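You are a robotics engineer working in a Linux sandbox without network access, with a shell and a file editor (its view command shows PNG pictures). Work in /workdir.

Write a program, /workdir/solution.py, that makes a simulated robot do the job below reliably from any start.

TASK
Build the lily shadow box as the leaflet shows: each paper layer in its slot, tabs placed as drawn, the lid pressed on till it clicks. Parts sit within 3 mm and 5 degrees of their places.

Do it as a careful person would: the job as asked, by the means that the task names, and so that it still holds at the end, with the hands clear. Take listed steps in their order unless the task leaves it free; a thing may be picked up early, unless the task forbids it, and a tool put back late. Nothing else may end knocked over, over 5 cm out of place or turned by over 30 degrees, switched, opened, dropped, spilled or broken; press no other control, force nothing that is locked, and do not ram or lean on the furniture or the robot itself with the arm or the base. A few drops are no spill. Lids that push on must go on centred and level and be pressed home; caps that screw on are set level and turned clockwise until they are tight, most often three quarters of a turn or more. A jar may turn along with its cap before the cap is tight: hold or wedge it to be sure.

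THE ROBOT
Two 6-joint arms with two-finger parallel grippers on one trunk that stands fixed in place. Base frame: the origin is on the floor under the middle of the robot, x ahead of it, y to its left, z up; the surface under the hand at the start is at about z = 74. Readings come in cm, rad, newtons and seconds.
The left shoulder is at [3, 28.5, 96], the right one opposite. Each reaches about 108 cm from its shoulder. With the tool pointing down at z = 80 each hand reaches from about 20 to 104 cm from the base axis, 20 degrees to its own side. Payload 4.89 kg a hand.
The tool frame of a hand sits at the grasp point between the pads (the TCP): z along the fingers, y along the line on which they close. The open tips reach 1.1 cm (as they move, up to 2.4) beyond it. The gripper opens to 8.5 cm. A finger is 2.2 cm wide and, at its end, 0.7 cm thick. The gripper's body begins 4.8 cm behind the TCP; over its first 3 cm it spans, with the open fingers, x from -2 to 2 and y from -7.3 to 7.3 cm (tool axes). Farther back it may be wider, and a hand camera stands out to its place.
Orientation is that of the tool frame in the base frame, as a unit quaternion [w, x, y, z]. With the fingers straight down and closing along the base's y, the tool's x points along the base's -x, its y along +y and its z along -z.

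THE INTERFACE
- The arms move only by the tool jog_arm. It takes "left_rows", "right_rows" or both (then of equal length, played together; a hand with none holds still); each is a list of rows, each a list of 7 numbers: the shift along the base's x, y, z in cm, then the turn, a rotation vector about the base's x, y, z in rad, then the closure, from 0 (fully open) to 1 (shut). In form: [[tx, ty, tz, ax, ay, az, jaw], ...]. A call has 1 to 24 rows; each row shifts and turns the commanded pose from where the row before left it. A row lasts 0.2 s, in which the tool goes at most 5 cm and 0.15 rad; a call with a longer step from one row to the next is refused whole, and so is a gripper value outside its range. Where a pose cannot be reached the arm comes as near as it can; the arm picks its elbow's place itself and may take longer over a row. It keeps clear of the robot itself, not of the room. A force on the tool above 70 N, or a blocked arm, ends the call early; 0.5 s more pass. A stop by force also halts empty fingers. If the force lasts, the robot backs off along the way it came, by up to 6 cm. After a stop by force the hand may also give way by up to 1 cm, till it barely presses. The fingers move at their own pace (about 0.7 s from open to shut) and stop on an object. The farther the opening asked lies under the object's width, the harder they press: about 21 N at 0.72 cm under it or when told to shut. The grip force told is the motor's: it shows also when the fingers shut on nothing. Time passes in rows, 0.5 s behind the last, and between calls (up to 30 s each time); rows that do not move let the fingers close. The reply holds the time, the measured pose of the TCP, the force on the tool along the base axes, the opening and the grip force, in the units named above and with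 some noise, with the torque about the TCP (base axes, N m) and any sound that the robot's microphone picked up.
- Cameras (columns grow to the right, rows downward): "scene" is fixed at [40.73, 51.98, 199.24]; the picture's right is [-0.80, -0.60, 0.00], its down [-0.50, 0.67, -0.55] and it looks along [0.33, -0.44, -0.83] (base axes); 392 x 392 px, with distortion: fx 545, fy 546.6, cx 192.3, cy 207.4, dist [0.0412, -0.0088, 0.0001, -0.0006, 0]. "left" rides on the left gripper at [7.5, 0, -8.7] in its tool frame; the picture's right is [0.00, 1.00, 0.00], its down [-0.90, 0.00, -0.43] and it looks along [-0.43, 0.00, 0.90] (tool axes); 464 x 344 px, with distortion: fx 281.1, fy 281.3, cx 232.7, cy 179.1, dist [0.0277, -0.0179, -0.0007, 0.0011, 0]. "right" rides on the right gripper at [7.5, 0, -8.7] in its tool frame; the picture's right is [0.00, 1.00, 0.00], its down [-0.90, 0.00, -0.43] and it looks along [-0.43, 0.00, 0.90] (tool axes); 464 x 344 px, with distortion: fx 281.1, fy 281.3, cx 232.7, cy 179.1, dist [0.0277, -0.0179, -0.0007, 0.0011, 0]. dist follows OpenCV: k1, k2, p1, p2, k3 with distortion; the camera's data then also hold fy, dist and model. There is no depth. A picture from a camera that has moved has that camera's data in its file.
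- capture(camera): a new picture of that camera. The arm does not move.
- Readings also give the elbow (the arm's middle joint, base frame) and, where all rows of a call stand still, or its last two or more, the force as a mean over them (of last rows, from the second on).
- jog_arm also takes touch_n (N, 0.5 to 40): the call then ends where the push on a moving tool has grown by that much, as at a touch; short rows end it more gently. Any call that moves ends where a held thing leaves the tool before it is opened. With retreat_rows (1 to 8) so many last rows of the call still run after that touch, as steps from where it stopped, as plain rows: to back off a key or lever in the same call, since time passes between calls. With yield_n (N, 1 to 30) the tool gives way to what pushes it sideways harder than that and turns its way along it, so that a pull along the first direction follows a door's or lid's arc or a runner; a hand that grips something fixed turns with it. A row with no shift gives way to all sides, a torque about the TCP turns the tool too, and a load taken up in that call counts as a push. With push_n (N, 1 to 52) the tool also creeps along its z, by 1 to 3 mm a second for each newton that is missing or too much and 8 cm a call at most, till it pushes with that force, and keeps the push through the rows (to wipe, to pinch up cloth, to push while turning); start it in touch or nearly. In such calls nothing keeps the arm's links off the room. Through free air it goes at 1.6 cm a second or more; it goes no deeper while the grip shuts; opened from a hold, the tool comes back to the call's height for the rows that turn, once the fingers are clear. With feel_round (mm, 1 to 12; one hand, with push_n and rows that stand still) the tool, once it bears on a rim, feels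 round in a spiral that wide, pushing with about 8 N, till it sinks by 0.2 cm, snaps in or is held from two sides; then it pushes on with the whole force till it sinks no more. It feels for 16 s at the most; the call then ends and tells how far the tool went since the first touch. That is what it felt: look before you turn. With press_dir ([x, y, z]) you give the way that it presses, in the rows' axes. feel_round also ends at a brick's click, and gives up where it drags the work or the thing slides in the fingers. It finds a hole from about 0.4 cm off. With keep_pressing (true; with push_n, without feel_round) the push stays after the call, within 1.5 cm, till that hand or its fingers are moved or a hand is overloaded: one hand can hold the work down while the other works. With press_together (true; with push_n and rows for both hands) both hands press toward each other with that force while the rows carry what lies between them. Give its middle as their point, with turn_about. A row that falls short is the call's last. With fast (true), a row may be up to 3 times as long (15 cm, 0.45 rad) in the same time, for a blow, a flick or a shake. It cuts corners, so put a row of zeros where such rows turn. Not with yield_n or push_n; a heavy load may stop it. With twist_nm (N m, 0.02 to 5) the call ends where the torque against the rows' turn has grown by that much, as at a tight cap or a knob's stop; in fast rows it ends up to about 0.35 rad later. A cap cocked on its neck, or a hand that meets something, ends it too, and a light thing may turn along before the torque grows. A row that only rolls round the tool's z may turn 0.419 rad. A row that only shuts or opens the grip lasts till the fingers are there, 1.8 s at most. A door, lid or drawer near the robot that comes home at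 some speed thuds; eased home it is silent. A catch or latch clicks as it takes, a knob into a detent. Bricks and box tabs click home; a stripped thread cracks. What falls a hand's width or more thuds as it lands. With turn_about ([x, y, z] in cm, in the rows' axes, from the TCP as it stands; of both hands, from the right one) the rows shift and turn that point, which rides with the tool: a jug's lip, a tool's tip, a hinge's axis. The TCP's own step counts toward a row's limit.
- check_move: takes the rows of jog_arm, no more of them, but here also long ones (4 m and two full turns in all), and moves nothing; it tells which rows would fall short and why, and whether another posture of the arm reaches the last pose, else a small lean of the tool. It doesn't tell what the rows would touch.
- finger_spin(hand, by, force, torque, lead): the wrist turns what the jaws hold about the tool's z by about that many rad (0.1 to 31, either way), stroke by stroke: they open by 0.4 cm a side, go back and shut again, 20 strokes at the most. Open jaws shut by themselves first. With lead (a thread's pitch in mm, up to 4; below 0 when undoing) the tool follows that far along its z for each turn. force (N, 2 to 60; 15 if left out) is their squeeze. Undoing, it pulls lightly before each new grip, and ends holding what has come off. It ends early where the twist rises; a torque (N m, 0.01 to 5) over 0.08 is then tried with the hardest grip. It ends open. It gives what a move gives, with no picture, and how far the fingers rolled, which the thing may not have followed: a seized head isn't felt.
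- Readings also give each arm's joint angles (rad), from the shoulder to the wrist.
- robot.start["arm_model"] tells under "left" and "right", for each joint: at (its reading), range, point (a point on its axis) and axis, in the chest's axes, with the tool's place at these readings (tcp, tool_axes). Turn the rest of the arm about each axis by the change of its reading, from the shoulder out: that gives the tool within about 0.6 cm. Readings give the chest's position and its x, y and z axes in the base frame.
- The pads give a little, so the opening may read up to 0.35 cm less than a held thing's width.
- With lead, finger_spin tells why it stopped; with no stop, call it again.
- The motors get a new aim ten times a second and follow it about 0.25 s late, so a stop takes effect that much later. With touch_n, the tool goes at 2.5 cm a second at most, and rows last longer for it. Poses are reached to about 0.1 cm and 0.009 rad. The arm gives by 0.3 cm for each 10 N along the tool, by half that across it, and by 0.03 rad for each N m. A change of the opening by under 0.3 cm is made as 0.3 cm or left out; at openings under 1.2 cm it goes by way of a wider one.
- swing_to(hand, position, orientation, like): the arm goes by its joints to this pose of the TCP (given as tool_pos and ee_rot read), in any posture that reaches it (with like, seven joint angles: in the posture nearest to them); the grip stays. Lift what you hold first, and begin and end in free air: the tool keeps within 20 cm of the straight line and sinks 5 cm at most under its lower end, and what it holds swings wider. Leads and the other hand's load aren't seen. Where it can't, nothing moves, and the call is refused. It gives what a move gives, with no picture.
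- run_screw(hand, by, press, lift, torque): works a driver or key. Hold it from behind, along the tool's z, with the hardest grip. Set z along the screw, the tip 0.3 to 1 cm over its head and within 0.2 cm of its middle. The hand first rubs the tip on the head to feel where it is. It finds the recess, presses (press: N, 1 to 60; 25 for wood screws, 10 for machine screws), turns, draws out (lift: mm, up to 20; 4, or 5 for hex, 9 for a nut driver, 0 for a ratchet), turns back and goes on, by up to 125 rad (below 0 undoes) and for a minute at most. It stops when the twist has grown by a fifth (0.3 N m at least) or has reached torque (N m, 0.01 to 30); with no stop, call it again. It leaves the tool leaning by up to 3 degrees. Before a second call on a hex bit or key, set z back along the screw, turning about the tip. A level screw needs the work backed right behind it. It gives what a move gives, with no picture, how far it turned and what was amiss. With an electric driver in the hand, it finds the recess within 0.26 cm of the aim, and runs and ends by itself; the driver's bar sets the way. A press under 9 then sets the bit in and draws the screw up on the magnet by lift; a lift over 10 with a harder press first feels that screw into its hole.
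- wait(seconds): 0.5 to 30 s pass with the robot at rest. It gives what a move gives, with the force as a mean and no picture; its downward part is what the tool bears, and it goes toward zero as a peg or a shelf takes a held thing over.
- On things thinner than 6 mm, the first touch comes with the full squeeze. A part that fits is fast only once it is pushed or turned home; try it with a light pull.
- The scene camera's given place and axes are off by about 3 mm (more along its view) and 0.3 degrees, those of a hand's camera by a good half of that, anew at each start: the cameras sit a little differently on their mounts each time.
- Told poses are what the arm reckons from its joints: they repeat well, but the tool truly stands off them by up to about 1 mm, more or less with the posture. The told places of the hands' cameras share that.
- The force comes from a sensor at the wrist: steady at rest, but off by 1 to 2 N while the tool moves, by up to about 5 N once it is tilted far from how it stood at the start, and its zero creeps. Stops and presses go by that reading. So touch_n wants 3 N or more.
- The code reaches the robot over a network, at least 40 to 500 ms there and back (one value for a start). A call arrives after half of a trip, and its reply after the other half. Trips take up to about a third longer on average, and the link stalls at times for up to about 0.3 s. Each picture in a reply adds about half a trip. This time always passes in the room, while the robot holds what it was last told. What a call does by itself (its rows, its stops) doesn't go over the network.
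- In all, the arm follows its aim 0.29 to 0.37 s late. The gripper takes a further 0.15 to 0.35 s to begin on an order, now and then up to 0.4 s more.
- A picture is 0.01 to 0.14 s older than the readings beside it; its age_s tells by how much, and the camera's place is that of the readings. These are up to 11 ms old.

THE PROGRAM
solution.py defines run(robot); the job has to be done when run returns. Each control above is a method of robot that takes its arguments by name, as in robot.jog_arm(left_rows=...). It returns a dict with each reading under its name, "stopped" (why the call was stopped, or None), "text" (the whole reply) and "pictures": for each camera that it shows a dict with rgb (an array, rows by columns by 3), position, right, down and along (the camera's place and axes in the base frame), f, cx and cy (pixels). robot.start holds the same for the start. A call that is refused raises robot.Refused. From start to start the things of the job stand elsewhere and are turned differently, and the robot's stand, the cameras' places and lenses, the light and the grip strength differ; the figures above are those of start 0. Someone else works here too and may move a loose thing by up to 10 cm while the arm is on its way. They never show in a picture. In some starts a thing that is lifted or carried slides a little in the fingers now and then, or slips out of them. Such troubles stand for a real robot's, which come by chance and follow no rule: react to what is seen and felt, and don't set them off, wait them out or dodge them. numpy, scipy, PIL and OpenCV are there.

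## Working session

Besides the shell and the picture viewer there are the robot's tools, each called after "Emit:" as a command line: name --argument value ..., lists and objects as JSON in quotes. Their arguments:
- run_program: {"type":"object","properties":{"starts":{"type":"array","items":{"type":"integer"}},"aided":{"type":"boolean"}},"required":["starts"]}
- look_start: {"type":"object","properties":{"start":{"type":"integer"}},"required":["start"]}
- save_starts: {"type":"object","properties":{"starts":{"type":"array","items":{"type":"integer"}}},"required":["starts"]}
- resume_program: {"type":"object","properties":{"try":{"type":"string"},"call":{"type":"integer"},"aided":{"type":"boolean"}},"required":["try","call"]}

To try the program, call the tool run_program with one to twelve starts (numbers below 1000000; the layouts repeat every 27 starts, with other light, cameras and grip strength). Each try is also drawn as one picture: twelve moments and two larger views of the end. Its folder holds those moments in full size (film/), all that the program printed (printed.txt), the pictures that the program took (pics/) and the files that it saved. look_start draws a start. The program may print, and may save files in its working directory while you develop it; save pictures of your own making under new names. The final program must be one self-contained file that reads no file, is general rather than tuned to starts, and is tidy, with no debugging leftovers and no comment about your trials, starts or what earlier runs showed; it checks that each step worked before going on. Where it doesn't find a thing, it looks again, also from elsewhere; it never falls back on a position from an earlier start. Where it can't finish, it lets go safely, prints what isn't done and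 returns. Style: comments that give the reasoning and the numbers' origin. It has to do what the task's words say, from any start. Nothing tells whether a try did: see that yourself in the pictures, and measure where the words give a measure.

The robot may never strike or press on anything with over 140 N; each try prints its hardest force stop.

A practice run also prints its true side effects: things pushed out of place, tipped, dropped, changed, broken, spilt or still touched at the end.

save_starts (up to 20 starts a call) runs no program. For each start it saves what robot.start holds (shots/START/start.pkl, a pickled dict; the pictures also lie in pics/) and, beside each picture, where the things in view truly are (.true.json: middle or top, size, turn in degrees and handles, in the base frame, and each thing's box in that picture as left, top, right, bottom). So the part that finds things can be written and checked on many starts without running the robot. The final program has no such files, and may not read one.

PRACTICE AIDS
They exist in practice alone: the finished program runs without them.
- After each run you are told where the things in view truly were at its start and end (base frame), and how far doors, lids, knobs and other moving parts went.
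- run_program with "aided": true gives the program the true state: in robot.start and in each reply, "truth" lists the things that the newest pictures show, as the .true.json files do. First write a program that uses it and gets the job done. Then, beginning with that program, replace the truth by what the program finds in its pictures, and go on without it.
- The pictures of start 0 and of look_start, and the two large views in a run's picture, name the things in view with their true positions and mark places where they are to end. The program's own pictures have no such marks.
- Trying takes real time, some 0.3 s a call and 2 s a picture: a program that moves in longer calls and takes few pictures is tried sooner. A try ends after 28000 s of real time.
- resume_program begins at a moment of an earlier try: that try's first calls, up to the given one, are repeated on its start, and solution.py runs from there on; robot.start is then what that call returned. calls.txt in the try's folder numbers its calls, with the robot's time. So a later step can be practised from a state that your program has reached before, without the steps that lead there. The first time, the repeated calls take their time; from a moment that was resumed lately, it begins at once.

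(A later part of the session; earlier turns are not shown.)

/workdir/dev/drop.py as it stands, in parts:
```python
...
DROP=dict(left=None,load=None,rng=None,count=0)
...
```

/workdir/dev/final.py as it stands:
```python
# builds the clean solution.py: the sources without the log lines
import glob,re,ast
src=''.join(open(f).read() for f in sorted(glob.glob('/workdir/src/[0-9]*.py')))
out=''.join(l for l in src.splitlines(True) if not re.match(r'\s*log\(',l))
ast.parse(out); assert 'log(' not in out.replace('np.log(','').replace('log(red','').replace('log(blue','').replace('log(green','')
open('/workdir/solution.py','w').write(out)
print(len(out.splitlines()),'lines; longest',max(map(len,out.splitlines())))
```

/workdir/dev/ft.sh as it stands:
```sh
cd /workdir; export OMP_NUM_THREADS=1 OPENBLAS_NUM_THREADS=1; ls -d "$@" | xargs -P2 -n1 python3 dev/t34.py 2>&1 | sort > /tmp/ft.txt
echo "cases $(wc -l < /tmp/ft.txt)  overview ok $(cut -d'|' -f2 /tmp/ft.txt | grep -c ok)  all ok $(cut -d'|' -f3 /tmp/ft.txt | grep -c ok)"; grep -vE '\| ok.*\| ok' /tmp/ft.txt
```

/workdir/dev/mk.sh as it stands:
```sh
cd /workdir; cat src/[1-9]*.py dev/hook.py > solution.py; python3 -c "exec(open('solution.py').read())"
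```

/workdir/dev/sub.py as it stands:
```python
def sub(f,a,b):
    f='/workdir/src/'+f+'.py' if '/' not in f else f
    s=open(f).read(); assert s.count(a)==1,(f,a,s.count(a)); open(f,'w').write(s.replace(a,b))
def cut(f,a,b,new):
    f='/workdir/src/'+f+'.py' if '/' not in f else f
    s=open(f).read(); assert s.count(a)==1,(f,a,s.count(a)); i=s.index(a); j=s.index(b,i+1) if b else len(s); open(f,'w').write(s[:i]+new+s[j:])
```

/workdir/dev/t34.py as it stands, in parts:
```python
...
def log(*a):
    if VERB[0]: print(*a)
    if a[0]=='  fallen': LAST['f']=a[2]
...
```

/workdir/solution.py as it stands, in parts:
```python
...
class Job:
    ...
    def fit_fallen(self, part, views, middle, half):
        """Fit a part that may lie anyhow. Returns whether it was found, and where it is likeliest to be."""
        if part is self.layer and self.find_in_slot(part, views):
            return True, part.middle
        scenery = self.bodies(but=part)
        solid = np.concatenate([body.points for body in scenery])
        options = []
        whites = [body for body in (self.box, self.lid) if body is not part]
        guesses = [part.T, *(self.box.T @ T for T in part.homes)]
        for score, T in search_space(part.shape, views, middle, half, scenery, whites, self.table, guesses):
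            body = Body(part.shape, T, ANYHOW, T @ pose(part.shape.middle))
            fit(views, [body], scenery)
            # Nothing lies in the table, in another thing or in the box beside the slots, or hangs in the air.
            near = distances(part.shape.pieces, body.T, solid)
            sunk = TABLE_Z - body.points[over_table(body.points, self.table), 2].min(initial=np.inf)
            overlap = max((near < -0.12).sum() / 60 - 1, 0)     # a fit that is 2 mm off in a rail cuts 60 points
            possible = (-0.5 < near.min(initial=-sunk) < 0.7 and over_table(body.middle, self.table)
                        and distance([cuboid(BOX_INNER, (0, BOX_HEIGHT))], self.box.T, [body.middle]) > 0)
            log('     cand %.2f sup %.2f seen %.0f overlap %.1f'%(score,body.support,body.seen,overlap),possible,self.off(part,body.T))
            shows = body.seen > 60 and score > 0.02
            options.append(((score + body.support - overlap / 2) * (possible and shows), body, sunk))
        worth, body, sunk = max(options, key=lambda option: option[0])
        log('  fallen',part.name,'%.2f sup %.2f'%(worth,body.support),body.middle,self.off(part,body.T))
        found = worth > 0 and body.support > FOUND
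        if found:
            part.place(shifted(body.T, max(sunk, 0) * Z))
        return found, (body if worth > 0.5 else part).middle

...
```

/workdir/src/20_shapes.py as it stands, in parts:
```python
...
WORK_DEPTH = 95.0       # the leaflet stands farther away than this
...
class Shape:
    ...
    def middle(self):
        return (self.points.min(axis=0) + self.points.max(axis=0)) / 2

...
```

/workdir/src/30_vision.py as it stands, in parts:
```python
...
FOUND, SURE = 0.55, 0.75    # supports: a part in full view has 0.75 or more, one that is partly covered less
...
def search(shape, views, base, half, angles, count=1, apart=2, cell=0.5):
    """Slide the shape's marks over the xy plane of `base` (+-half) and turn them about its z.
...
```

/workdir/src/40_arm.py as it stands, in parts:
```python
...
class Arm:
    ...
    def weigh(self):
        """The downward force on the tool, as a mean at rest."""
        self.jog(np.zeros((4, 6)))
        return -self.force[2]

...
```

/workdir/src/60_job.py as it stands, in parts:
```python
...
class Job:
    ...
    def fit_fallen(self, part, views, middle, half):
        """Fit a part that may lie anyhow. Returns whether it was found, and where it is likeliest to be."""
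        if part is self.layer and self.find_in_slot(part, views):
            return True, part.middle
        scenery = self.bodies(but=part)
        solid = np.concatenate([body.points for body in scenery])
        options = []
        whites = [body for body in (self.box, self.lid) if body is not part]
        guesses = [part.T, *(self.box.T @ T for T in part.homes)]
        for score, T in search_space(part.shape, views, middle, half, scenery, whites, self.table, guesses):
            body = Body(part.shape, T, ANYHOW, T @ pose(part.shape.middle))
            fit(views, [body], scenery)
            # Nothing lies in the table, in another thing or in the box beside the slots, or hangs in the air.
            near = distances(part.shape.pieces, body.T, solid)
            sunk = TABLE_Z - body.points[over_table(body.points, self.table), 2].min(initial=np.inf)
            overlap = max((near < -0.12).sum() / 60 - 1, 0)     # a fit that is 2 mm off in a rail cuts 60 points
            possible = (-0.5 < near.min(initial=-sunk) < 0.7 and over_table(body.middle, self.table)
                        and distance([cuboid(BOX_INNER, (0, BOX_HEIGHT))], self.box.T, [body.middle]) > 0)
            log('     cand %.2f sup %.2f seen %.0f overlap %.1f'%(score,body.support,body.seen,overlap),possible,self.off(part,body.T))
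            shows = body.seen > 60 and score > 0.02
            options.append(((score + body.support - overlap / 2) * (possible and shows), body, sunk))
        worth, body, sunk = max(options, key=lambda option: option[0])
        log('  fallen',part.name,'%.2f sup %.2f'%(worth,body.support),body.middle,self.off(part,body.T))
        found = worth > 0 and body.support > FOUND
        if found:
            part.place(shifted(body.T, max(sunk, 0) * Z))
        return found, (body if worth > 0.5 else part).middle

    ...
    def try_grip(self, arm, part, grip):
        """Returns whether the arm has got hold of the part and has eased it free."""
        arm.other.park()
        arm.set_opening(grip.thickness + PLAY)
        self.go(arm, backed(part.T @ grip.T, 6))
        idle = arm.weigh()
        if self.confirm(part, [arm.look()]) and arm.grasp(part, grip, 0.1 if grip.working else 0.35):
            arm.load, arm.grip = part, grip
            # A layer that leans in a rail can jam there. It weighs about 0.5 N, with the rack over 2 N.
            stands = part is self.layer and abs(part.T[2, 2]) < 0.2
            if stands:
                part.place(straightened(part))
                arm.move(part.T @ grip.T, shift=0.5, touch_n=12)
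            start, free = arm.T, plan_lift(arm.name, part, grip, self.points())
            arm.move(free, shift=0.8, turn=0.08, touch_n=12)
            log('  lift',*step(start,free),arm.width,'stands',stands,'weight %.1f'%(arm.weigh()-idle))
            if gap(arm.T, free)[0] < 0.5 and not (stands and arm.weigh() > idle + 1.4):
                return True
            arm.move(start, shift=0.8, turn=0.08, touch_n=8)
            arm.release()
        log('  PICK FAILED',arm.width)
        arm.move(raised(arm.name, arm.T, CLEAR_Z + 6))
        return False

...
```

```bash
cd /workdir; grep -h "stands True" runs/033_*/log.txt | awk '{print $NF}' | sort -n | tr '\n' ' '; echo; grep -c "TEST DROP" runs/033_*/log.txt | tr '\n' ' '; grep -h "PICK FAILED\|HAND OVER FAILED" runs/033_*/log.txt; echo ---17; grep -vE "cand|in slot|  find |off \[|sight|confirm|TRUTH rack" runs/033_start17/log.txt | awk '/took red/{p=1} p' | head -24 | cut -c1-140; echo ---22;  grep -vE "cand|in slot|  find |off \[|sight|confirm|TRUTH rack" runs/033_start22/log.txt | awk '/home. black/{p=1} p' | head -24 | cut -c1-140
```

```text
-0.2 -0.2 0.0 0.0 0.1 0.2 0.2 0.3 0.3 0.3 0.5 0.5 0.5 0.5 0.5 0.6 0.6 0.7 0.8 0.8 0.9 0.9 0.9 1.1 1.2 1.3 1.4 1.5 
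runs/033_start0/log.txt:9 runs/033_start17/log.txt:6 runs/033_start19/log.txt:3 runs/033_start2/log.txt:4 runs/033_start22/log.txt:7 runs/033_start26/log.txt:5 runs/033_start3/log.txt:5 runs/033_start4/log.txt:2 275   PICK FAILED 1.99
180   PICK FAILED 2.2
421   PICK FAILED 2.0
810   PICK FAILED 7.84
---17
478 took red 0 0.38
482    [heard: thud]
483    [heard: thud, thud]
483 TEST DROP red [ 69.7   21.09 104.75] width 0.0
484 LOST red [ 69.7   21.09 104.75]
494       TRUTH red paper layer [68.7, 28.7, 81.6] -> [36.9, -28.2, 0.2] -145.0 90
502   fallen red 0.00 sup 0.32 [101.34  -7.54  89.01] ERR [64.44 20.66 88.81] tilt 93/90
510   fallen red 0.00 sup 0.36 [103.84  -3.45  89.32] ERR [66.94 24.75 89.12] tilt 91/90
520   fallen red 0.85 sup 0.68 [116.14   0.03  81.5 ] ERR [79.24 28.23 81.3 ] tilt 85/90
528   fallen red 0.46 sup 0.39 [117.25  -0.43  81.65] ERR [80.35 27.77 81.45] tilt 84/90
538   fallen red 0.48 sup 0.40 [117.21  -0.52  81.76] ERR [80.31 27.68 81.56] tilt 84/90
546   fallen red 0.44 sup 0.36 [117.31  -0.51  81.71] ERR [80.41 27.69 81.51] tilt 83/90
---22
742   home? black 0.85 ERR [ 0.04  0.04 -0.  ] tilt 0/0
742   pick lid left thick 1.4 drawback 0.0 cost -0.5 [0.   0.   6.29] lean 0.00
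752   lift cost 0.0 [ 0.   0.   2.5  0.  -0.   0. ]
754   lift [-0.04 -0.01  2.58] [-0.01 -0.   -0.01] 1.4 stands False weight 1.0
756    [heard: thud]
757    [heard: thud]
757 TEST DROP lid [69.36 11.93 97.5 ] width 0.0
758 LOST lid [69.36 11.93 97.5 ]
769       TRUTH shadow box lid [64.6, 26.2, 76.9] -> [-49.0, 72.2, 2.9] -29.0 180
777   fallen lid 0.93 sup 0.49 [ 73.95 -16.14  81.24] ERR [122.95 -88.34  78.34] tilt 84/180
785   fallen lid 0.91 sup 0.40 [ 73.5  -15.66  80.64] ERR [122.5  -87.86  77.74] tilt 98/180
796   fallen lid 1.07 sup 0.45 [106.03   3.59  83.03] ERR [155.03 -68.61  80.13] tilt 87/180
804   fallen lid 1.20 sup 0.65 [111.12  21.66  77.01] ERR [160.12 -50.54  74.11] tilt 5/180
804   pick lid left thick 6.0 drawback 4.2 cost 18.5 [0.   1.24 5.82] lean 1.08
806   go: felt
810   PICK FAILED 7.84
823   fallen lid 1.32 sup 0.65 [105.78   2.06  82.27] ERR [154.78 -70.14  79.37] tilt 121/180
831   fallen lid 1.14 sup 0.59 [109.74  21.63  77.71] ERR [158.74 -50.57  74.81] tilt 149/180
841   fallen lid 1.17 sup 0.62 [110.38  21.53  76.86] ERR [159.38 -50.67  73.96] tilt 148/180
849   fallen lid 1.17 sup 0.60 [110.63  21.24  77.71] ERR [159.63 -50.96  74.81] tilt 5/180
849   rake: cost 22.7 left [106.93  25.6   80.63] [-18.   0.   0.] lean 0.70
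855   raked [89.33 25.62 76.11] [ 6.2 -0.6 11.8]
868   fallen lid 1.20 sup 0.72 [106.68   1.69  81.87] ERR [155.68 -70.51  78.97] tilt 114/180
870       TRUTH leaflet [116.0, 15.5, 87.3] -> [117.0, 15.4, 87.3] -90.0 0
```

```bash
cd /workdir; for f in runs/033_*/log.txt; do grep -E "  pick |stands|PICK FAILED" $f | awk -v f=${f:9:8} '/ pick /{p=$3" "$6" "$NF} /stands/{ if ($NF>0.85 && $(NF-2)=="True") print f,$1,p,$0}' | cut -c1-150; done; echo; grep -h "stands False" runs/033_*/log.txt | awk '{print $NF}' | sort -n | tr '\n' ' '; echo; grep -B3 "PICK FAILED" runs/033_start{0,19,2,26,3,4,17}/log.txt | cut -c1-170
```

```text
start0/l 117 cream 0.4 0.11 117   lift [-0.01  0.02  2.52] [ 0.  0. -0.] 0.4 stands True weight 0.9
start0/l 535 green 0.4 0.07 535   lift [-0.02  0.06  2.43] [-0. -0.  0.] 0.4 stands True weight 1.2
start0/l 608 black 0.4 0.00 608   lift [0.   0.02 2.54] [0. 0. 0.] 0.4 stands True weight 0.9
start17/ 270 blue 0.4 0.07 270   lift [0.03 0.01 2.57] [0. 0. 0.] 0.38 stands True weight 1.5
start2/l 416 yellow 0.4 0.03 416   lift [-0.03 -0.06  2.49] [ 0. -0.  0.] 0.41 stands True weight 1.4
start26/ 388 red 0.4 0.11 388   lift [-0.01  0.03  2.6 ] [-0.  0. -0.] 0.4 stands True weight 0.9
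start4/l 314 green 0.4 0.02 314   lift [-0.03 -0.05  2.51] [-0. -0.  0.] 0.39 stands True weight 1.1
start4/l 387 black 0.4 0.11 387   lift [0.03 0.02 2.51] [ 0. -0.  0.] 0.39 stands True weight 1.3

-0.2 0.3 0.3 0.7 0.7 0.9 0.9 0.9 0.9 0.9 1.0 1.0 1.0 1.0 1.1 1.2 1.2 1.3 1.3 1.4 1.4 1.4 1.5 1.5 1.6 1.6 1.7 1.7 1.7 1.8 2.0 2.3 
runs/033_start19/log.txt-169   fallen blue 1.54 sup 0.86 [82.33 21.7  81.94] ERR [ 0.13 -0.    0.04] tilt 34/34
runs/033_start19/log.txt-169   pick blue left thick 0.4 drawback 0.8 cost 5.0 [0.51 1.3  0.  ] lean 0.64
runs/033_start19/log.txt-174   confirm blue 0.83 177 [-0.01  0.    0.    0.   -0.    0.  ] ERR [0.12 0.01 0.04] tilt 34/34
runs/033_start19/log.txt:180   PICK FAILED 2.2
--
runs/033_start2/log.txt-410   confirm yellow 0.84 230 [ 0.13  0.03  0.03 -0.01 -0.   -0.  ] ERR [-0.1  -0.21  0.17] tilt 3/2
runs/033_start2/log.txt-414   lift cost 0.0 [ 0.   0.   2.5 -0.   0.   0. ]
runs/033_start2/log.txt-416   lift [-0.03 -0.06  2.49] [ 0. -0.  0.] 0.41 stands True weight 1.4
runs/033_start2/log.txt:421   PICK FAILED 2.0
--
runs/033_start17/log.txt-264   confirm blue 1.00 403 [-0.05  0.07  0.04 -0.   -0.    0.  ] ERR [ 0.04 -0.01  0.19] tilt 4/4
runs/033_start17/log.txt-268   lift cost 0.0 [ 0.   0.   2.5  0.  -0.   0. ]
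runs/033_start17/log.txt-270   lift [0.03 0.01 2.57] [0. 0. 0.] 0.38 stands True weight 1.5
runs/033_start17/log.txt:275   PICK FAILED 1.99
```

```bash
cd /workdir; cat > /tmp/e.py <<'EOF'
exec(open('/workdir/dev/sub.py').read())
sub('60_job','It weighs about 0.5 N, with the rack over 2 N.','Alone it reads 1.5 N at most, with a rack more.')
sub('60_job','arm.weigh() > idle + 1.4)','arm.weigh() > idle + 1.6)')
sub('60_job','''        found = worth > 0 and body.support > FOUND
''','''        # The leaflet's print offers edges and colours of all kinds, so near it a fit has to be sure.
        found = worth > 0 and body.support > (FOUND if body.middle[0] < WORK_DEPTH else SURE)
''')
EOF
python /tmp/e.py; python - <<'EOF'
import glob,re
# accepted fits behind the work depth: support, and whether they were right
for f in sorted(glob.glob('/workdir/runs/0[23]*/log.txt')):
    for l in open(f):
        m=re.search(r'fallen (\w+) ([\d.]+) sup ([\d.]+) \[(.*?)\] ERR \[(.*?)\]',l)
        if m:
            p=list(map(float,m[4].split())); e=sum(x*x for x in map(float,m[5].split()))**.5
            if p[0]>95 and float(m[2])>0 and float(m[3])>.55 and (e<1 or float(m[3])>.7): print(f[14:-8],m[1],m[3],round(p[0]),'ok' if e<1 else 'WRONG',end=' | ')
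EOF
timeout 560 sh dev/ft.sh runs/033_start{0,2,3,19,26} runs/030_start{1,15,18}
```

```text
020_start13 yellow 0.98 98 ok | 020_start13 yellow 0.94 98 ok | 021_start12 yellow 0.95 97 ok | 021_start12 yellow 0.91 98 ok | 021_start25 teal 0.85 95 ok | 021_start25 teal 0.87 95 ok | 021_start26 yellow 0.96 100 ok | 021_start26 yellow 0.91 100 ok | 022_start2 cream 0.97 96 ok | 022_start2 cream 0.95 96 ok | 022_start2 cream 0.96 97 ok | 022_start2 cream 0.97 96 ok | 022_start2 cream 0.98 97 ok | 022_start2 cream 0.96 96 ok | 022_start2 cream 0.94 97 ok | 022_start2 cream 0.95 97 ok | 022_start2 cream 0.97 97 ok | 022_start2 cream 0.94 97 ok | 022_start2 cream 0.97 97 ok | 022_start2 cream 0.96 97 ok | 022_start2 cream 0.97 97 ok | 022_start2 cream 0.94 97 ok | 022_start2 cream 0.97 97 ok | 022_start2 cream 0.94 97 ok | 022_start2 cream 0.96 97 ok | 022_start2 cream 0.95 97 ok | 022_start2 cream 0.97 97 ok | 022_start2 cream 0.94 97 ok | 033_start2 teal 0.90 99 ok | 033_start2 teal 0.86 99 ok | 033_start22 lid 0.72 107 WRONG | 033_start22 lid 0.83 109 WRONG | cases 58  overview ok 54  all ok 58
030_start1 125 cream  tilt   6 | WRONG e 1.5 tilt 173 1.34 sup 0.96 2.3s | ok    e 0.1 tilt   6 1.33 sup 0.85 5.8s
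033_start19 149 blue   tilt  34 | WRONG e 2.9 tilt  60 0.80 sup 0.64 2.1s | ok    e 0.1 tilt  34 1.54 sup 0.85 3.5s
033_start26  74 lid    tilt   0 | WRONG e 18.7 tilt 105 1.10 sup 0.65 2.5s | ok    e 0.1 tilt   0 2.18 sup 0.98 5.2s
033_start3 312 pink   tilt  90 | WRONG e 0.3 tilt 165 1.12 sup 0.79 2.2s | ok    e 0.2 tilt  90 1.32 sup 0.92 3.3s
```

```bash
cd /workdir; cat > /tmp/e.py <<'EOF'
exec(open('/workdir/dev/sub.py').read())
sub('60_job','''            shows = body.seen > 60 and score > 0.02
''','''            # The leaflet's print offers edges and colours of all kinds: on it no fit counts, near it only a sure one.
            shows = body.seen > 60 and score > 0.02 and body.middle[0] < WORK_DEPTH + 8
''')
sub('60_job','''        # The leaflet's print offers edges and colours of all kinds, so near it a fit has to be sure.
''','')
EOF
python /tmp/e.py; python dev/final.py; cp solution.py old/final_b.py; grep -n "def fit_fallen" -A28 solution.py
```

```text
2095 lines; longest 120
1553:    def fit_fallen(self, part, views, middle, half):
1554-        """Fit a part that may lie anyhow. Returns whether it was found, and where it is likeliest to be."""
1555-        if part is self.layer and self.find_in_slot(part, views):
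1556-            return True, part.middle
1557-        scenery = self.bodies(but=part)
1558-        solid = np.concatenate([body.points for body in scenery])
1559-        options = []
1560-        whites = [body for body in (self.box, self.lid) if body is not part]
1561-        guesses = [part.T, *(self.box.T @ T for T in part.homes)]
1562-        for score, T in search_space(part.shape, views, middle, half, scenery, whites, self.table, guesses):
1563-            body = Body(part.shape, T, ANYHOW, T @ pose(part.shape.middle))
1564-            fit(views, [body], scenery)
1565-            # Nothing lies in the table, in another thing or in the box beside the slots, or hangs in the air.
1566-            near = distances(part.shape.pieces, body.T, solid)
1567-            sunk = TABLE_Z - body.points[over_table(body.points, self.table), 2].min(initial=np.inf)
1568-            overlap = max((near < -0.12).sum() / 60 - 1, 0)     # a fit that is 2 mm off in a rail cuts 60 points
1569-            possible = (-0.5 < near.min(initial=-sunk) < 0.7 and over_table(body.middle, self.table)
1570-                        and distance([cuboid(BOX_INNER, (0, BOX_HEIGHT))], self.box.T, [body.middle]) > 0)
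1571-            # The leaflet's print offers edges and colours of all kinds: on it no fit counts, near it only a sure one.
1572-            shows = body.seen > 60 and score > 0.02 and body.middle[0] < WORK_DEPTH + 8
1573-            options.append(((score + body.support - overlap / 2) * (possible and shows), body, sunk))
1574-        worth, body, sunk = max(options, key=lambda option: option[0])
1575-        found = worth > 0 and body.support > (FOUND if body.middle[0] < WORK_DEPTH else SURE)
1576-        if found:
1577-            part.place(shifted(body.T, max(sunk, 0) * Z))
1578-        return found, (body if worth > 0.5 else part).middle
1579-
1580-    def find_fallen(self, part):
1581-        """Look for a part near where it last was, then all over the table; first from afar, then closely."""
```

Emit:
run_program --starts '[150,151,152,153,154,155,156,157,158]' --aided false

```text
start 150: the program ran to its end; ended at 879 s after 442 calls; force stops 0; side effects: none; picture: runs/034_start150/film.png
truly, at the start (base frame, cm): shadow box middle [91.7, -2.4, 80.4], turned 156.0 degrees; black paper layer middle [73.9, -23.6, 81.6], turned -99.0 degrees; green paper layer middle [76.2, 17.3, 81.6], turned -77.0 degrees; yellow paper layer middle [85.7, -25.4, 81.6], turned -99.0 degrees; red paper layer middle [65.0, 14.7, 81.6], turned -77.0 degrees; pink paper layer middle [79.8, -24.5, 81.6], turned -99.0 degrees; teal paper layer middle [82.1, 18.6, 81.6], turned -77.0 degrees; blue paper layer middle [70.8, 16.0, 81.6], turned -77.0 degrees; cream paper layer middle [67.9, -22.7, 81.6], turned -99.0 degrees; shadow box lid middle [69.5, -1.1, 76.9], turned -175.0 degrees; slotted rack middle [73.5, 16.7, 75.1], turned -77.0 degrees
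truly, at the end (base frame, cm): shadow box middle [69.8, -4.1, 80.4], turned 90.0 degrees; shadow box lid middle [69.8, -4.1, 88.9], turned -90.0 degrees

start 151: the program ran to its end; ended at 806 s after 398 calls; force stops 0; side effects: none; picture: runs/034_start151/film.png
truly, at the start (base frame, cm): shadow box middle [83.8, -6.7, 80.4], turned 69.0 degrees; black paper layer middle [77.6, -29.5, 81.6], turned -84.0 degrees; green paper layer middle [91.8, 18.4, 81.6], turned -76.0 degrees; yellow paper layer middle [89.6, -28.3, 81.6], turned -84.0 degrees; red paper layer middle [80.6, 15.7, 81.6], turned -76.0 degrees; pink paper layer middle [83.6, -28.9, 81.6], turned -84.0 degrees; teal paper layer middle [97.7, 19.9, 81.6], turned -76.0 degrees; blue paper layer middle [86.5, 17.1, 81.6], turned -76.0 degrees; cream paper layer middle [71.7, -30.1, 81.6], turned -84.0 degrees; shadow box lid middle [68.6, 0.4, 76.9], turned -79.0 degrees; slotted rack middle [80.4, -29.2, 75.1], turned -84.0 degrees
truly, at the end (base frame, cm): shadow box middle [71.2, -2.0, 80.4], turned 90.0 degrees; shadow box lid middle [71.2, -2.0, 88.9], turned -90.0 degrees

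start 152: the program ran to its end; ended at 380 s after 160 calls; force stops 0; side effects: none; picture: runs/034_start152/film.png
truly, at the start (base frame, cm): shadow box middle [88.9, 4.0, 80.4], turned 87.0 degrees; black paper layer middle [87.3, -18.8, 81.6], turned -94.0 degrees; green paper layer middle [80.2, 29.1, 81.6], turned -88.0 degrees; yellow paper layer middle [99.3, -19.7, 81.6], turned -94.0 degrees; red paper layer middle [68.7, 28.7, 81.6], turned -88.0 degrees; pink paper layer middle [93.3, -19.2, 81.6], turned -94.0 degrees; teal paper layer middle [86.2, 29.3, 81.6], turned -88.0 degrees; blue paper layer middle [74.7, 28.9, 81.6], turned -88.0 degrees; cream paper layer middle [81.3, -18.3, 81.6], turned -94.0 degrees; shadow box lid middle [72.1, -0.2, 76.9], turned 136.0 degrees; slotted rack middle [77.4, 29.0, 75.1], turned -88.0 degrees
truly, at the end (base frame, cm): shadow box middle [73.3, 2.0, 80.4], turned 90.0 degrees; black paper layer middle [87.3, -18.8, 81.6], turned -94.0 degrees; green paper layer middle [80.2, 29.1, 81.6], turned -88.0 degrees; yellow paper layer middle [99.3, -19.7, 81.6], turned -94.0 degrees; red paper layer middle [68.7, 28.7, 81.6], turned -88.0 degrees; pink paper layer middle [93.3, -19.2, 81.6], turned -94.0 degrees; teal paper layer middle [86.2, 29.3, 81.6], turned -88.0 degrees; blue paper layer middle [74.7, 28.9, 81.6], turned -88.0 degrees; cream paper layer middle [70.1, 1.9, 81.8], turned 90.0 degrees; shadow box lid middle [77.5, -43.9, 76.9], turned 180.0 degrees
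Not done: the cream layer is nowhere to be seen. Not in place: cream layer, blue layer, teal layer, pink layer, red layer, yellow layer, green layer, black layer, lid.

start 153: the program ran to its end; ended at 791 s after 418 calls; force stops 1, the hardest at 70 N; side effects: none; picture: runs/034_start153/film.png
truly, at the start (base frame, cm): shadow box middle [88.7, -0.1, 80.4], turned 34.0 degrees; black paper layer middle [76.2, -27.6, 81.6], turned -102.0 degrees; green paper layer middle [79.6, 22.9, 81.6], turned -76.0 degrees; yellow paper layer middle [88.0, -30.2, 81.6], turned -102.0 degrees; red paper layer middle [68.4, 20.1, 81.6], turned -76.0 degrees; pink paper layer middle [82.1, -28.9, 81.6], turned -102.0 degrees; teal paper layer middle [85.4, 24.4, 81.6], turned -76.0 degrees; blue paper layer middle [74.2, 21.6, 81.6], turned -76.0 degrees; cream paper layer middle [70.4, -26.4, 81.6], turned -102.0 degrees; shadow box lid middle [70.0, -6.0, 76.9], turned -120.0 degrees
truly, at the end (base frame, cm): shadow box middle [72.5, 41.9, 80.4], turned -180.0 degrees; shadow box lid middle [72.5, 41.9, 88.9], turned 0.0 degrees
Not done: the box or a rack is no longer to be seen. Not in place: lid.

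start 154: the program ran to its end; ended at 869 s after 417 calls; force stops 0; side effects: none; picture: runs/034_start154/film.png
truly, at the start (base frame, cm): shadow box middle [81.9, -1.2, 80.4], turned -93.0 degrees; black paper layer middle [82.9, -22.1, 81.6], turned -94.0 degrees; green paper layer middle [91.1, 22.8, 81.6], turned -85.0 degrees; yellow paper layer middle [94.9, -23.0, 81.6], turned -94.0 degrees; red paper layer middle [79.6, 21.8, 81.6], turned -85.0 degrees; pink paper layer middle [88.9, -22.6, 81.6], turned -94.0 degrees; teal paper layer middle [97.1, 23.3, 81.6], turned -85.0 degrees; blue paper layer middle [85.5, 22.3, 81.6], turned -85.0 degrees; cream paper layer middle [76.9, -21.7, 81.6], turned -94.0 degrees; shadow box lid middle [67.1, 1.9, 76.9], turned -112.0 degrees
truly, at the end (base frame, cm): shadow box middle [73.0, -0.1, 80.4], turned -90.0 degrees; black paper layer middle [69.9, 0.0, 81.8], turned -90.0 degrees; green paper layer middle [70.7, -0.1, 81.8], turned -90.0 degrees; yellow paper layer middle [71.6, -0.1, 81.8], turned -90.0 degrees; red paper layer middle [72.6, 0.0, 81.8], turned -90.0 degrees; shadow box lid middle [73.0, -0.1, 88.9], turned -90.0 degrees

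start 155: the program ran to its end; ended at 781 s after 335 calls; force stops 0; side effects: shadow pink on the floor; picture: runs/034_start155/film.png
truly, at the start (base frame, cm): shadow box middle [90.6, -6.2, 80.4], turned 151.0 degrees; black paper layer middle [83.0, -31.4, 81.6], turned -70.0 degrees; green paper layer middle [88.0, 22.2, 81.6], turned -84.0 degrees; yellow paper layer middle [94.3, -27.4, 81.6], turned -70.0 degrees; red paper layer middle [76.5, 21.0, 81.6], turned -84.0 degrees; pink paper layer middle [88.7, -29.4, 81.6], turned -70.0 degrees; teal paper layer middle [93.9, 22.9, 81.6], turned -84.0 degrees; blue paper layer middle [82.4, 21.6, 81.6], turned -84.0 degrees; cream paper layer middle [77.4, -33.5, 81.6], turned -70.0 degrees; shadow box lid middle [69.2, -8.4, 76.9], turned 179.0 degrees; slotted rack middle [85.2, 21.9, 75.1], turned -84.0 degrees
truly, at the end (base frame, cm): shadow box middle [72.6, 0.1, 80.4], turned 90.0 degrees; black paper layer middle [83.1, -31.4, 81.6], turned -70.0 degrees; green paper layer middle [85.0, 24.2, 81.6], turned -84.0 degrees; yellow paper layer middle [94.3, -27.3, 81.6], turned -70.0 degrees; red paper layer middle [73.6, 23.0, 81.6], turned -84.0 degrees; pink paper layer middle [50.1, 13.0, 0.2], turned -46.0 degrees; teal paper layer middle [71.3, 0.1, 81.8], turned 90.0 degrees; blue paper layer middle [70.3, 0.0, 81.8], turned 90.0 degrees; cream paper layer middle [69.4, 0.1, 81.8], turned 90.0 degrees; shadow box lid middle [88.4, -59.1, 76.9], turned -139.0 degrees
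Not done: the pink layer is nowhere to be seen. Not in place: pink layer, red layer, yellow layer, green layer, black layer, lid.

start 156: the program ran to its end; ended at 731 s after 395 calls; force stops 0; side effects: none; picture: runs/034_start156/film.png
truly, at the start (base frame, cm): shadow box middle [86.7, 2.9, 80.4], turned -4.0 degrees; black paper layer middle [75.1, -26.3, 81.6], turned -84.0 degrees; green paper layer middle [89.0, 29.9, 81.6], turned -105.0 degrees; yellow paper layer middle [87.0, -25.0, 81.6], turned -84.0 degrees; red paper layer middle [77.8, 32.8, 81.6], turned -105.0 degrees; pink paper layer middle [81.0, -25.7, 81.6], turned -84.0 degrees; teal paper layer middle [94.8, 28.3, 81.6], turned -105.0 degrees; blue paper layer middle [83.6, 31.2, 81.6], turned -105.0 degrees; cream paper layer middle [69.1, -27.0, 81.6], turned -84.0 degrees; shadow box lid middle [68.5, 7.4, 76.9], turned -64.0 degrees; slotted rack middle [77.8, -26.0, 75.1], turned -84.0 degrees; slotted rack middle [86.3, 30.6, 75.1], turned -105.0 degrees
truly, at the end (base frame, cm): shadow box middle [73.7, 1.6, 80.4], turned 90.0 degrees; shadow box lid middle [73.7, 1.6, 88.9], turned -90.0 degrees

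start 157: the program ran to its end; ended at 902 s after 471 calls; force stops 0; side effects: none; picture: runs/034_start157/film.png
truly, at the start (base frame, cm): shadow box middle [89.2, 6.6, 80.4], turned 57.0 degrees; black paper layer middle [82.6, -16.6, 81.6], turned -104.0 degrees; green paper layer middle [91.1, 39.6, 81.6], turned -72.0 degrees; yellow paper layer middle [94.3, -19.4, 81.6], turned -104.0 degrees; red paper layer middle [80.1, 35.9, 81.6], turned -72.0 degrees; pink paper layer middle [88.4, -18.0, 81.6], turned -104.0 degrees; teal paper layer middle [96.7, 41.5, 81.6], turned -72.0 degrees; blue paper layer middle [85.8, 37.8, 81.6], turned -72.0 degrees; cream paper layer middle [76.8, -15.2, 81.6], turned -104.0 degrees; shadow box lid middle [69.7, 7.1, 76.9], turned -53.0 degrees
truly, at the end (base frame, cm): shadow box middle [71.3, 5.8, 80.4], turned 90.0 degrees; shadow box lid middle [71.3, 5.8, 88.9], turned -90.0 degrees

start 158: the program ran to its end; ended at 636 s after 364 calls; force stops 0; side effects: none; picture: runs/034_start158/film.png
truly, at the start (base frame, cm): shadow box middle [97.6, -2.9, 80.4], turned -12.0 degrees; black paper layer middle [74.5, -23.2, 81.6], turned -91.0 degrees; green paper layer middle [81.1, 21.7, 81.6], turned -74.0 degrees; yellow paper layer middle [86.5, -23.5, 81.6], turned -91.0 degrees; red paper layer middle [70.1, 18.4, 81.6], turned -74.0 degrees; pink paper layer middle [80.5, -23.3, 81.6], turned -91.0 degrees; teal paper layer middle [86.9, 23.3, 81.6], turned -74.0 degrees; blue paper layer middle [75.8, 20.1, 81.6], turned -74.0 degrees; cream paper layer middle [68.5, -23.1, 81.6], turned -91.0 degrees; shadow box lid middle [73.4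, -6.6, 76.9], turned 171.0 degrees; slotted rack middle [77.3, -23.3, 75.1], turned -91.0 degrees; slotted rack middle [78.5, 20.9, 75.1], turned -74.0 degrees
truly, at the end (base frame, cm): shadow box middle [72.4, -1.9, 80.4], turned -90.0 degrees; black paper layer middle [69.2, -1.9, 81.8], turned -90.0 degrees; green paper layer middle [70.1, -1.8, 81.8], turned -90.0 degrees; yellow paper layer middle [71.1, -1.8, 81.8], turned -90.0 degrees; red paper layer middle [71.9, -1.8, 81.8], turned -90.0 degrees; pink paper layer middle [72.8, -1.8, 81.8], turned -90.0 degrees; teal paper layer middle [73.7, -1.9, 81.8], turned -90.0 degrees; blue paper layer middle [74.7, -1.9, 81.8], turned -90.0 degrees; shadow box lid middle [72.4, -1.9, 88.9], turned 90.0 degrees
```

```bash
cd /workdir; sh dev/mk.sh
```

```text
(no output)
```

Emit:
run_program --starts '[152,153,155]' --aided true

```text
start 152: the program ran to its end; ended at 1065 s after 546 calls; force stops 0; side effects: none; picture: runs/035_start152/film.png
truly, at the start (base frame, cm): shadow box middle [88.9, 4.0, 80.4], turned 87.0 degrees; black paper layer middle [87.3, -18.8, 81.6], turned -94.0 degrees; green paper layer middle [80.2, 29.1, 81.6], turned -88.0 degrees; yellow paper layer middle [99.3, -19.7, 81.6], turned -94.0 degrees; red paper layer middle [68.7, 28.7, 81.6], turned -88.0 degrees; pink paper layer middle [93.3, -19.2, 81.6], turned -94.0 degrees; teal paper layer middle [86.2, 29.3, 81.6], turned -88.0 degrees; blue paper layer middle [74.7, 28.9, 81.6], turned -88.0 degrees; cream paper layer middle [81.3, -18.3, 81.6], turned -94.0 degrees; shadow box lid middle [72.1, -0.2, 76.9], turned 136.0 degrees; slotted rack middle [77.4, 29.0, 75.1], turned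 -88.0 degrees
truly, at the end (base frame, cm): shadow box middle [73.3, 1.9, 80.4], turned 89.0 degrees; shadow box lid middle [73.3, 1.9, 88.9], turned 89.0 degrees

start 153: the program ran to its end; ended at 808 s after 410 calls; force stops 0; side effects: none; picture: runs/035_start153/film.png
truly, at the start (base frame, cm): shadow box middle [88.7, -0.1, 80.4], turned 34.0 degrees; black paper layer middle [76.2, -27.6, 81.6], turned -102.0 degrees; green paper layer middle [79.6, 22.9, 81.6], turned -76.0 degrees; yellow paper layer middle [88.0, -30.2, 81.6], turned -102.0 degrees; red paper layer middle [68.4, 20.1, 81.6], turned -76.0 degrees; pink paper layer middle [82.1, -28.9, 81.6], turned -102.0 degrees; teal paper layer middle [85.4, 24.4, 81.6], turned -76.0 degrees; blue paper layer middle [74.2, 21.6, 81.6], turned -76.0 degrees; cream paper layer middle [70.4, -26.4, 81.6], turned -102.0 degrees; shadow box lid middle [70.0, -6.0, 76.9], turned -120.0 degrees
truly, at the end (base frame, cm): shadow box middle [72.1, 0.1, 80.4], turned 90.0 degrees; shadow box lid middle [72.1, 0.1, 88.9], turned -90.0 degrees

start 155: the program ran to its end; ended at 1141 s after 539 calls; force stops 0; side effects: none; picture: runs/035_start155/film.png
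truly, at the start (base frame, cm): shadow box middle [90.6, -6.2, 80.4], turned 151.0 degrees; black paper layer middle [83.0, -31.4, 81.6], turned -70.0 degrees; green paper layer middle [88.0, 22.2, 81.6], turned -84.0 degrees; yellow paper layer middle [94.3, -27.4, 81.6], turned -70.0 degrees; red paper layer middle [76.5, 21.0, 81.6], turned -84.0 degrees; pink paper layer middle [88.7, -29.4, 81.6], turned -70.0 degrees; teal paper layer middle [93.9, 22.9, 81.6], turned -84.0 degrees; blue paper layer middle [82.4, 21.6, 81.6], turned -84.0 degrees; cream paper layer middle [77.4, -33.5, 81.6], turned -70.0 degrees; shadow box lid middle [69.2, -8.4, 76.9], turned 179.0 degrees; slotted rack middle [85.2, 21.9, 75.1], turned -84.0 degrees
truly, at the end (base frame, cm): shadow box middle [72.6, 0.3, 80.4], turned 90.0 degrees; shadow box lid middle [72.6, 0.3, 88.9], turned -90.0 degrees
```

```bash
cd /workdir; ls; ls runs | tail -20; wc -l src/*; ls runs/034_start152
```

```text
dev
old
pics
runs
shots
solution.py
src
start0
view
033_start0
033_start17
033_start19
033_start2
033_start22
033_start26
033_start3
033_start4
034_start150
034_start151
034_start152
034_start153
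034_start154
034_start155
034_start156
034_start157
034_start158
035_start152
035_start153
035_start155
    83 src/10_geometry.py
   219 src/20_shapes.py
   441 src/30_vision.py
   217 src/40_arm.py
   308 src/45_grips.py
   124 src/50_plan.py
   734 src/60_job.py
  2126 total
calls.txt
film
film.png
pics
printed.txt
solution.py
```

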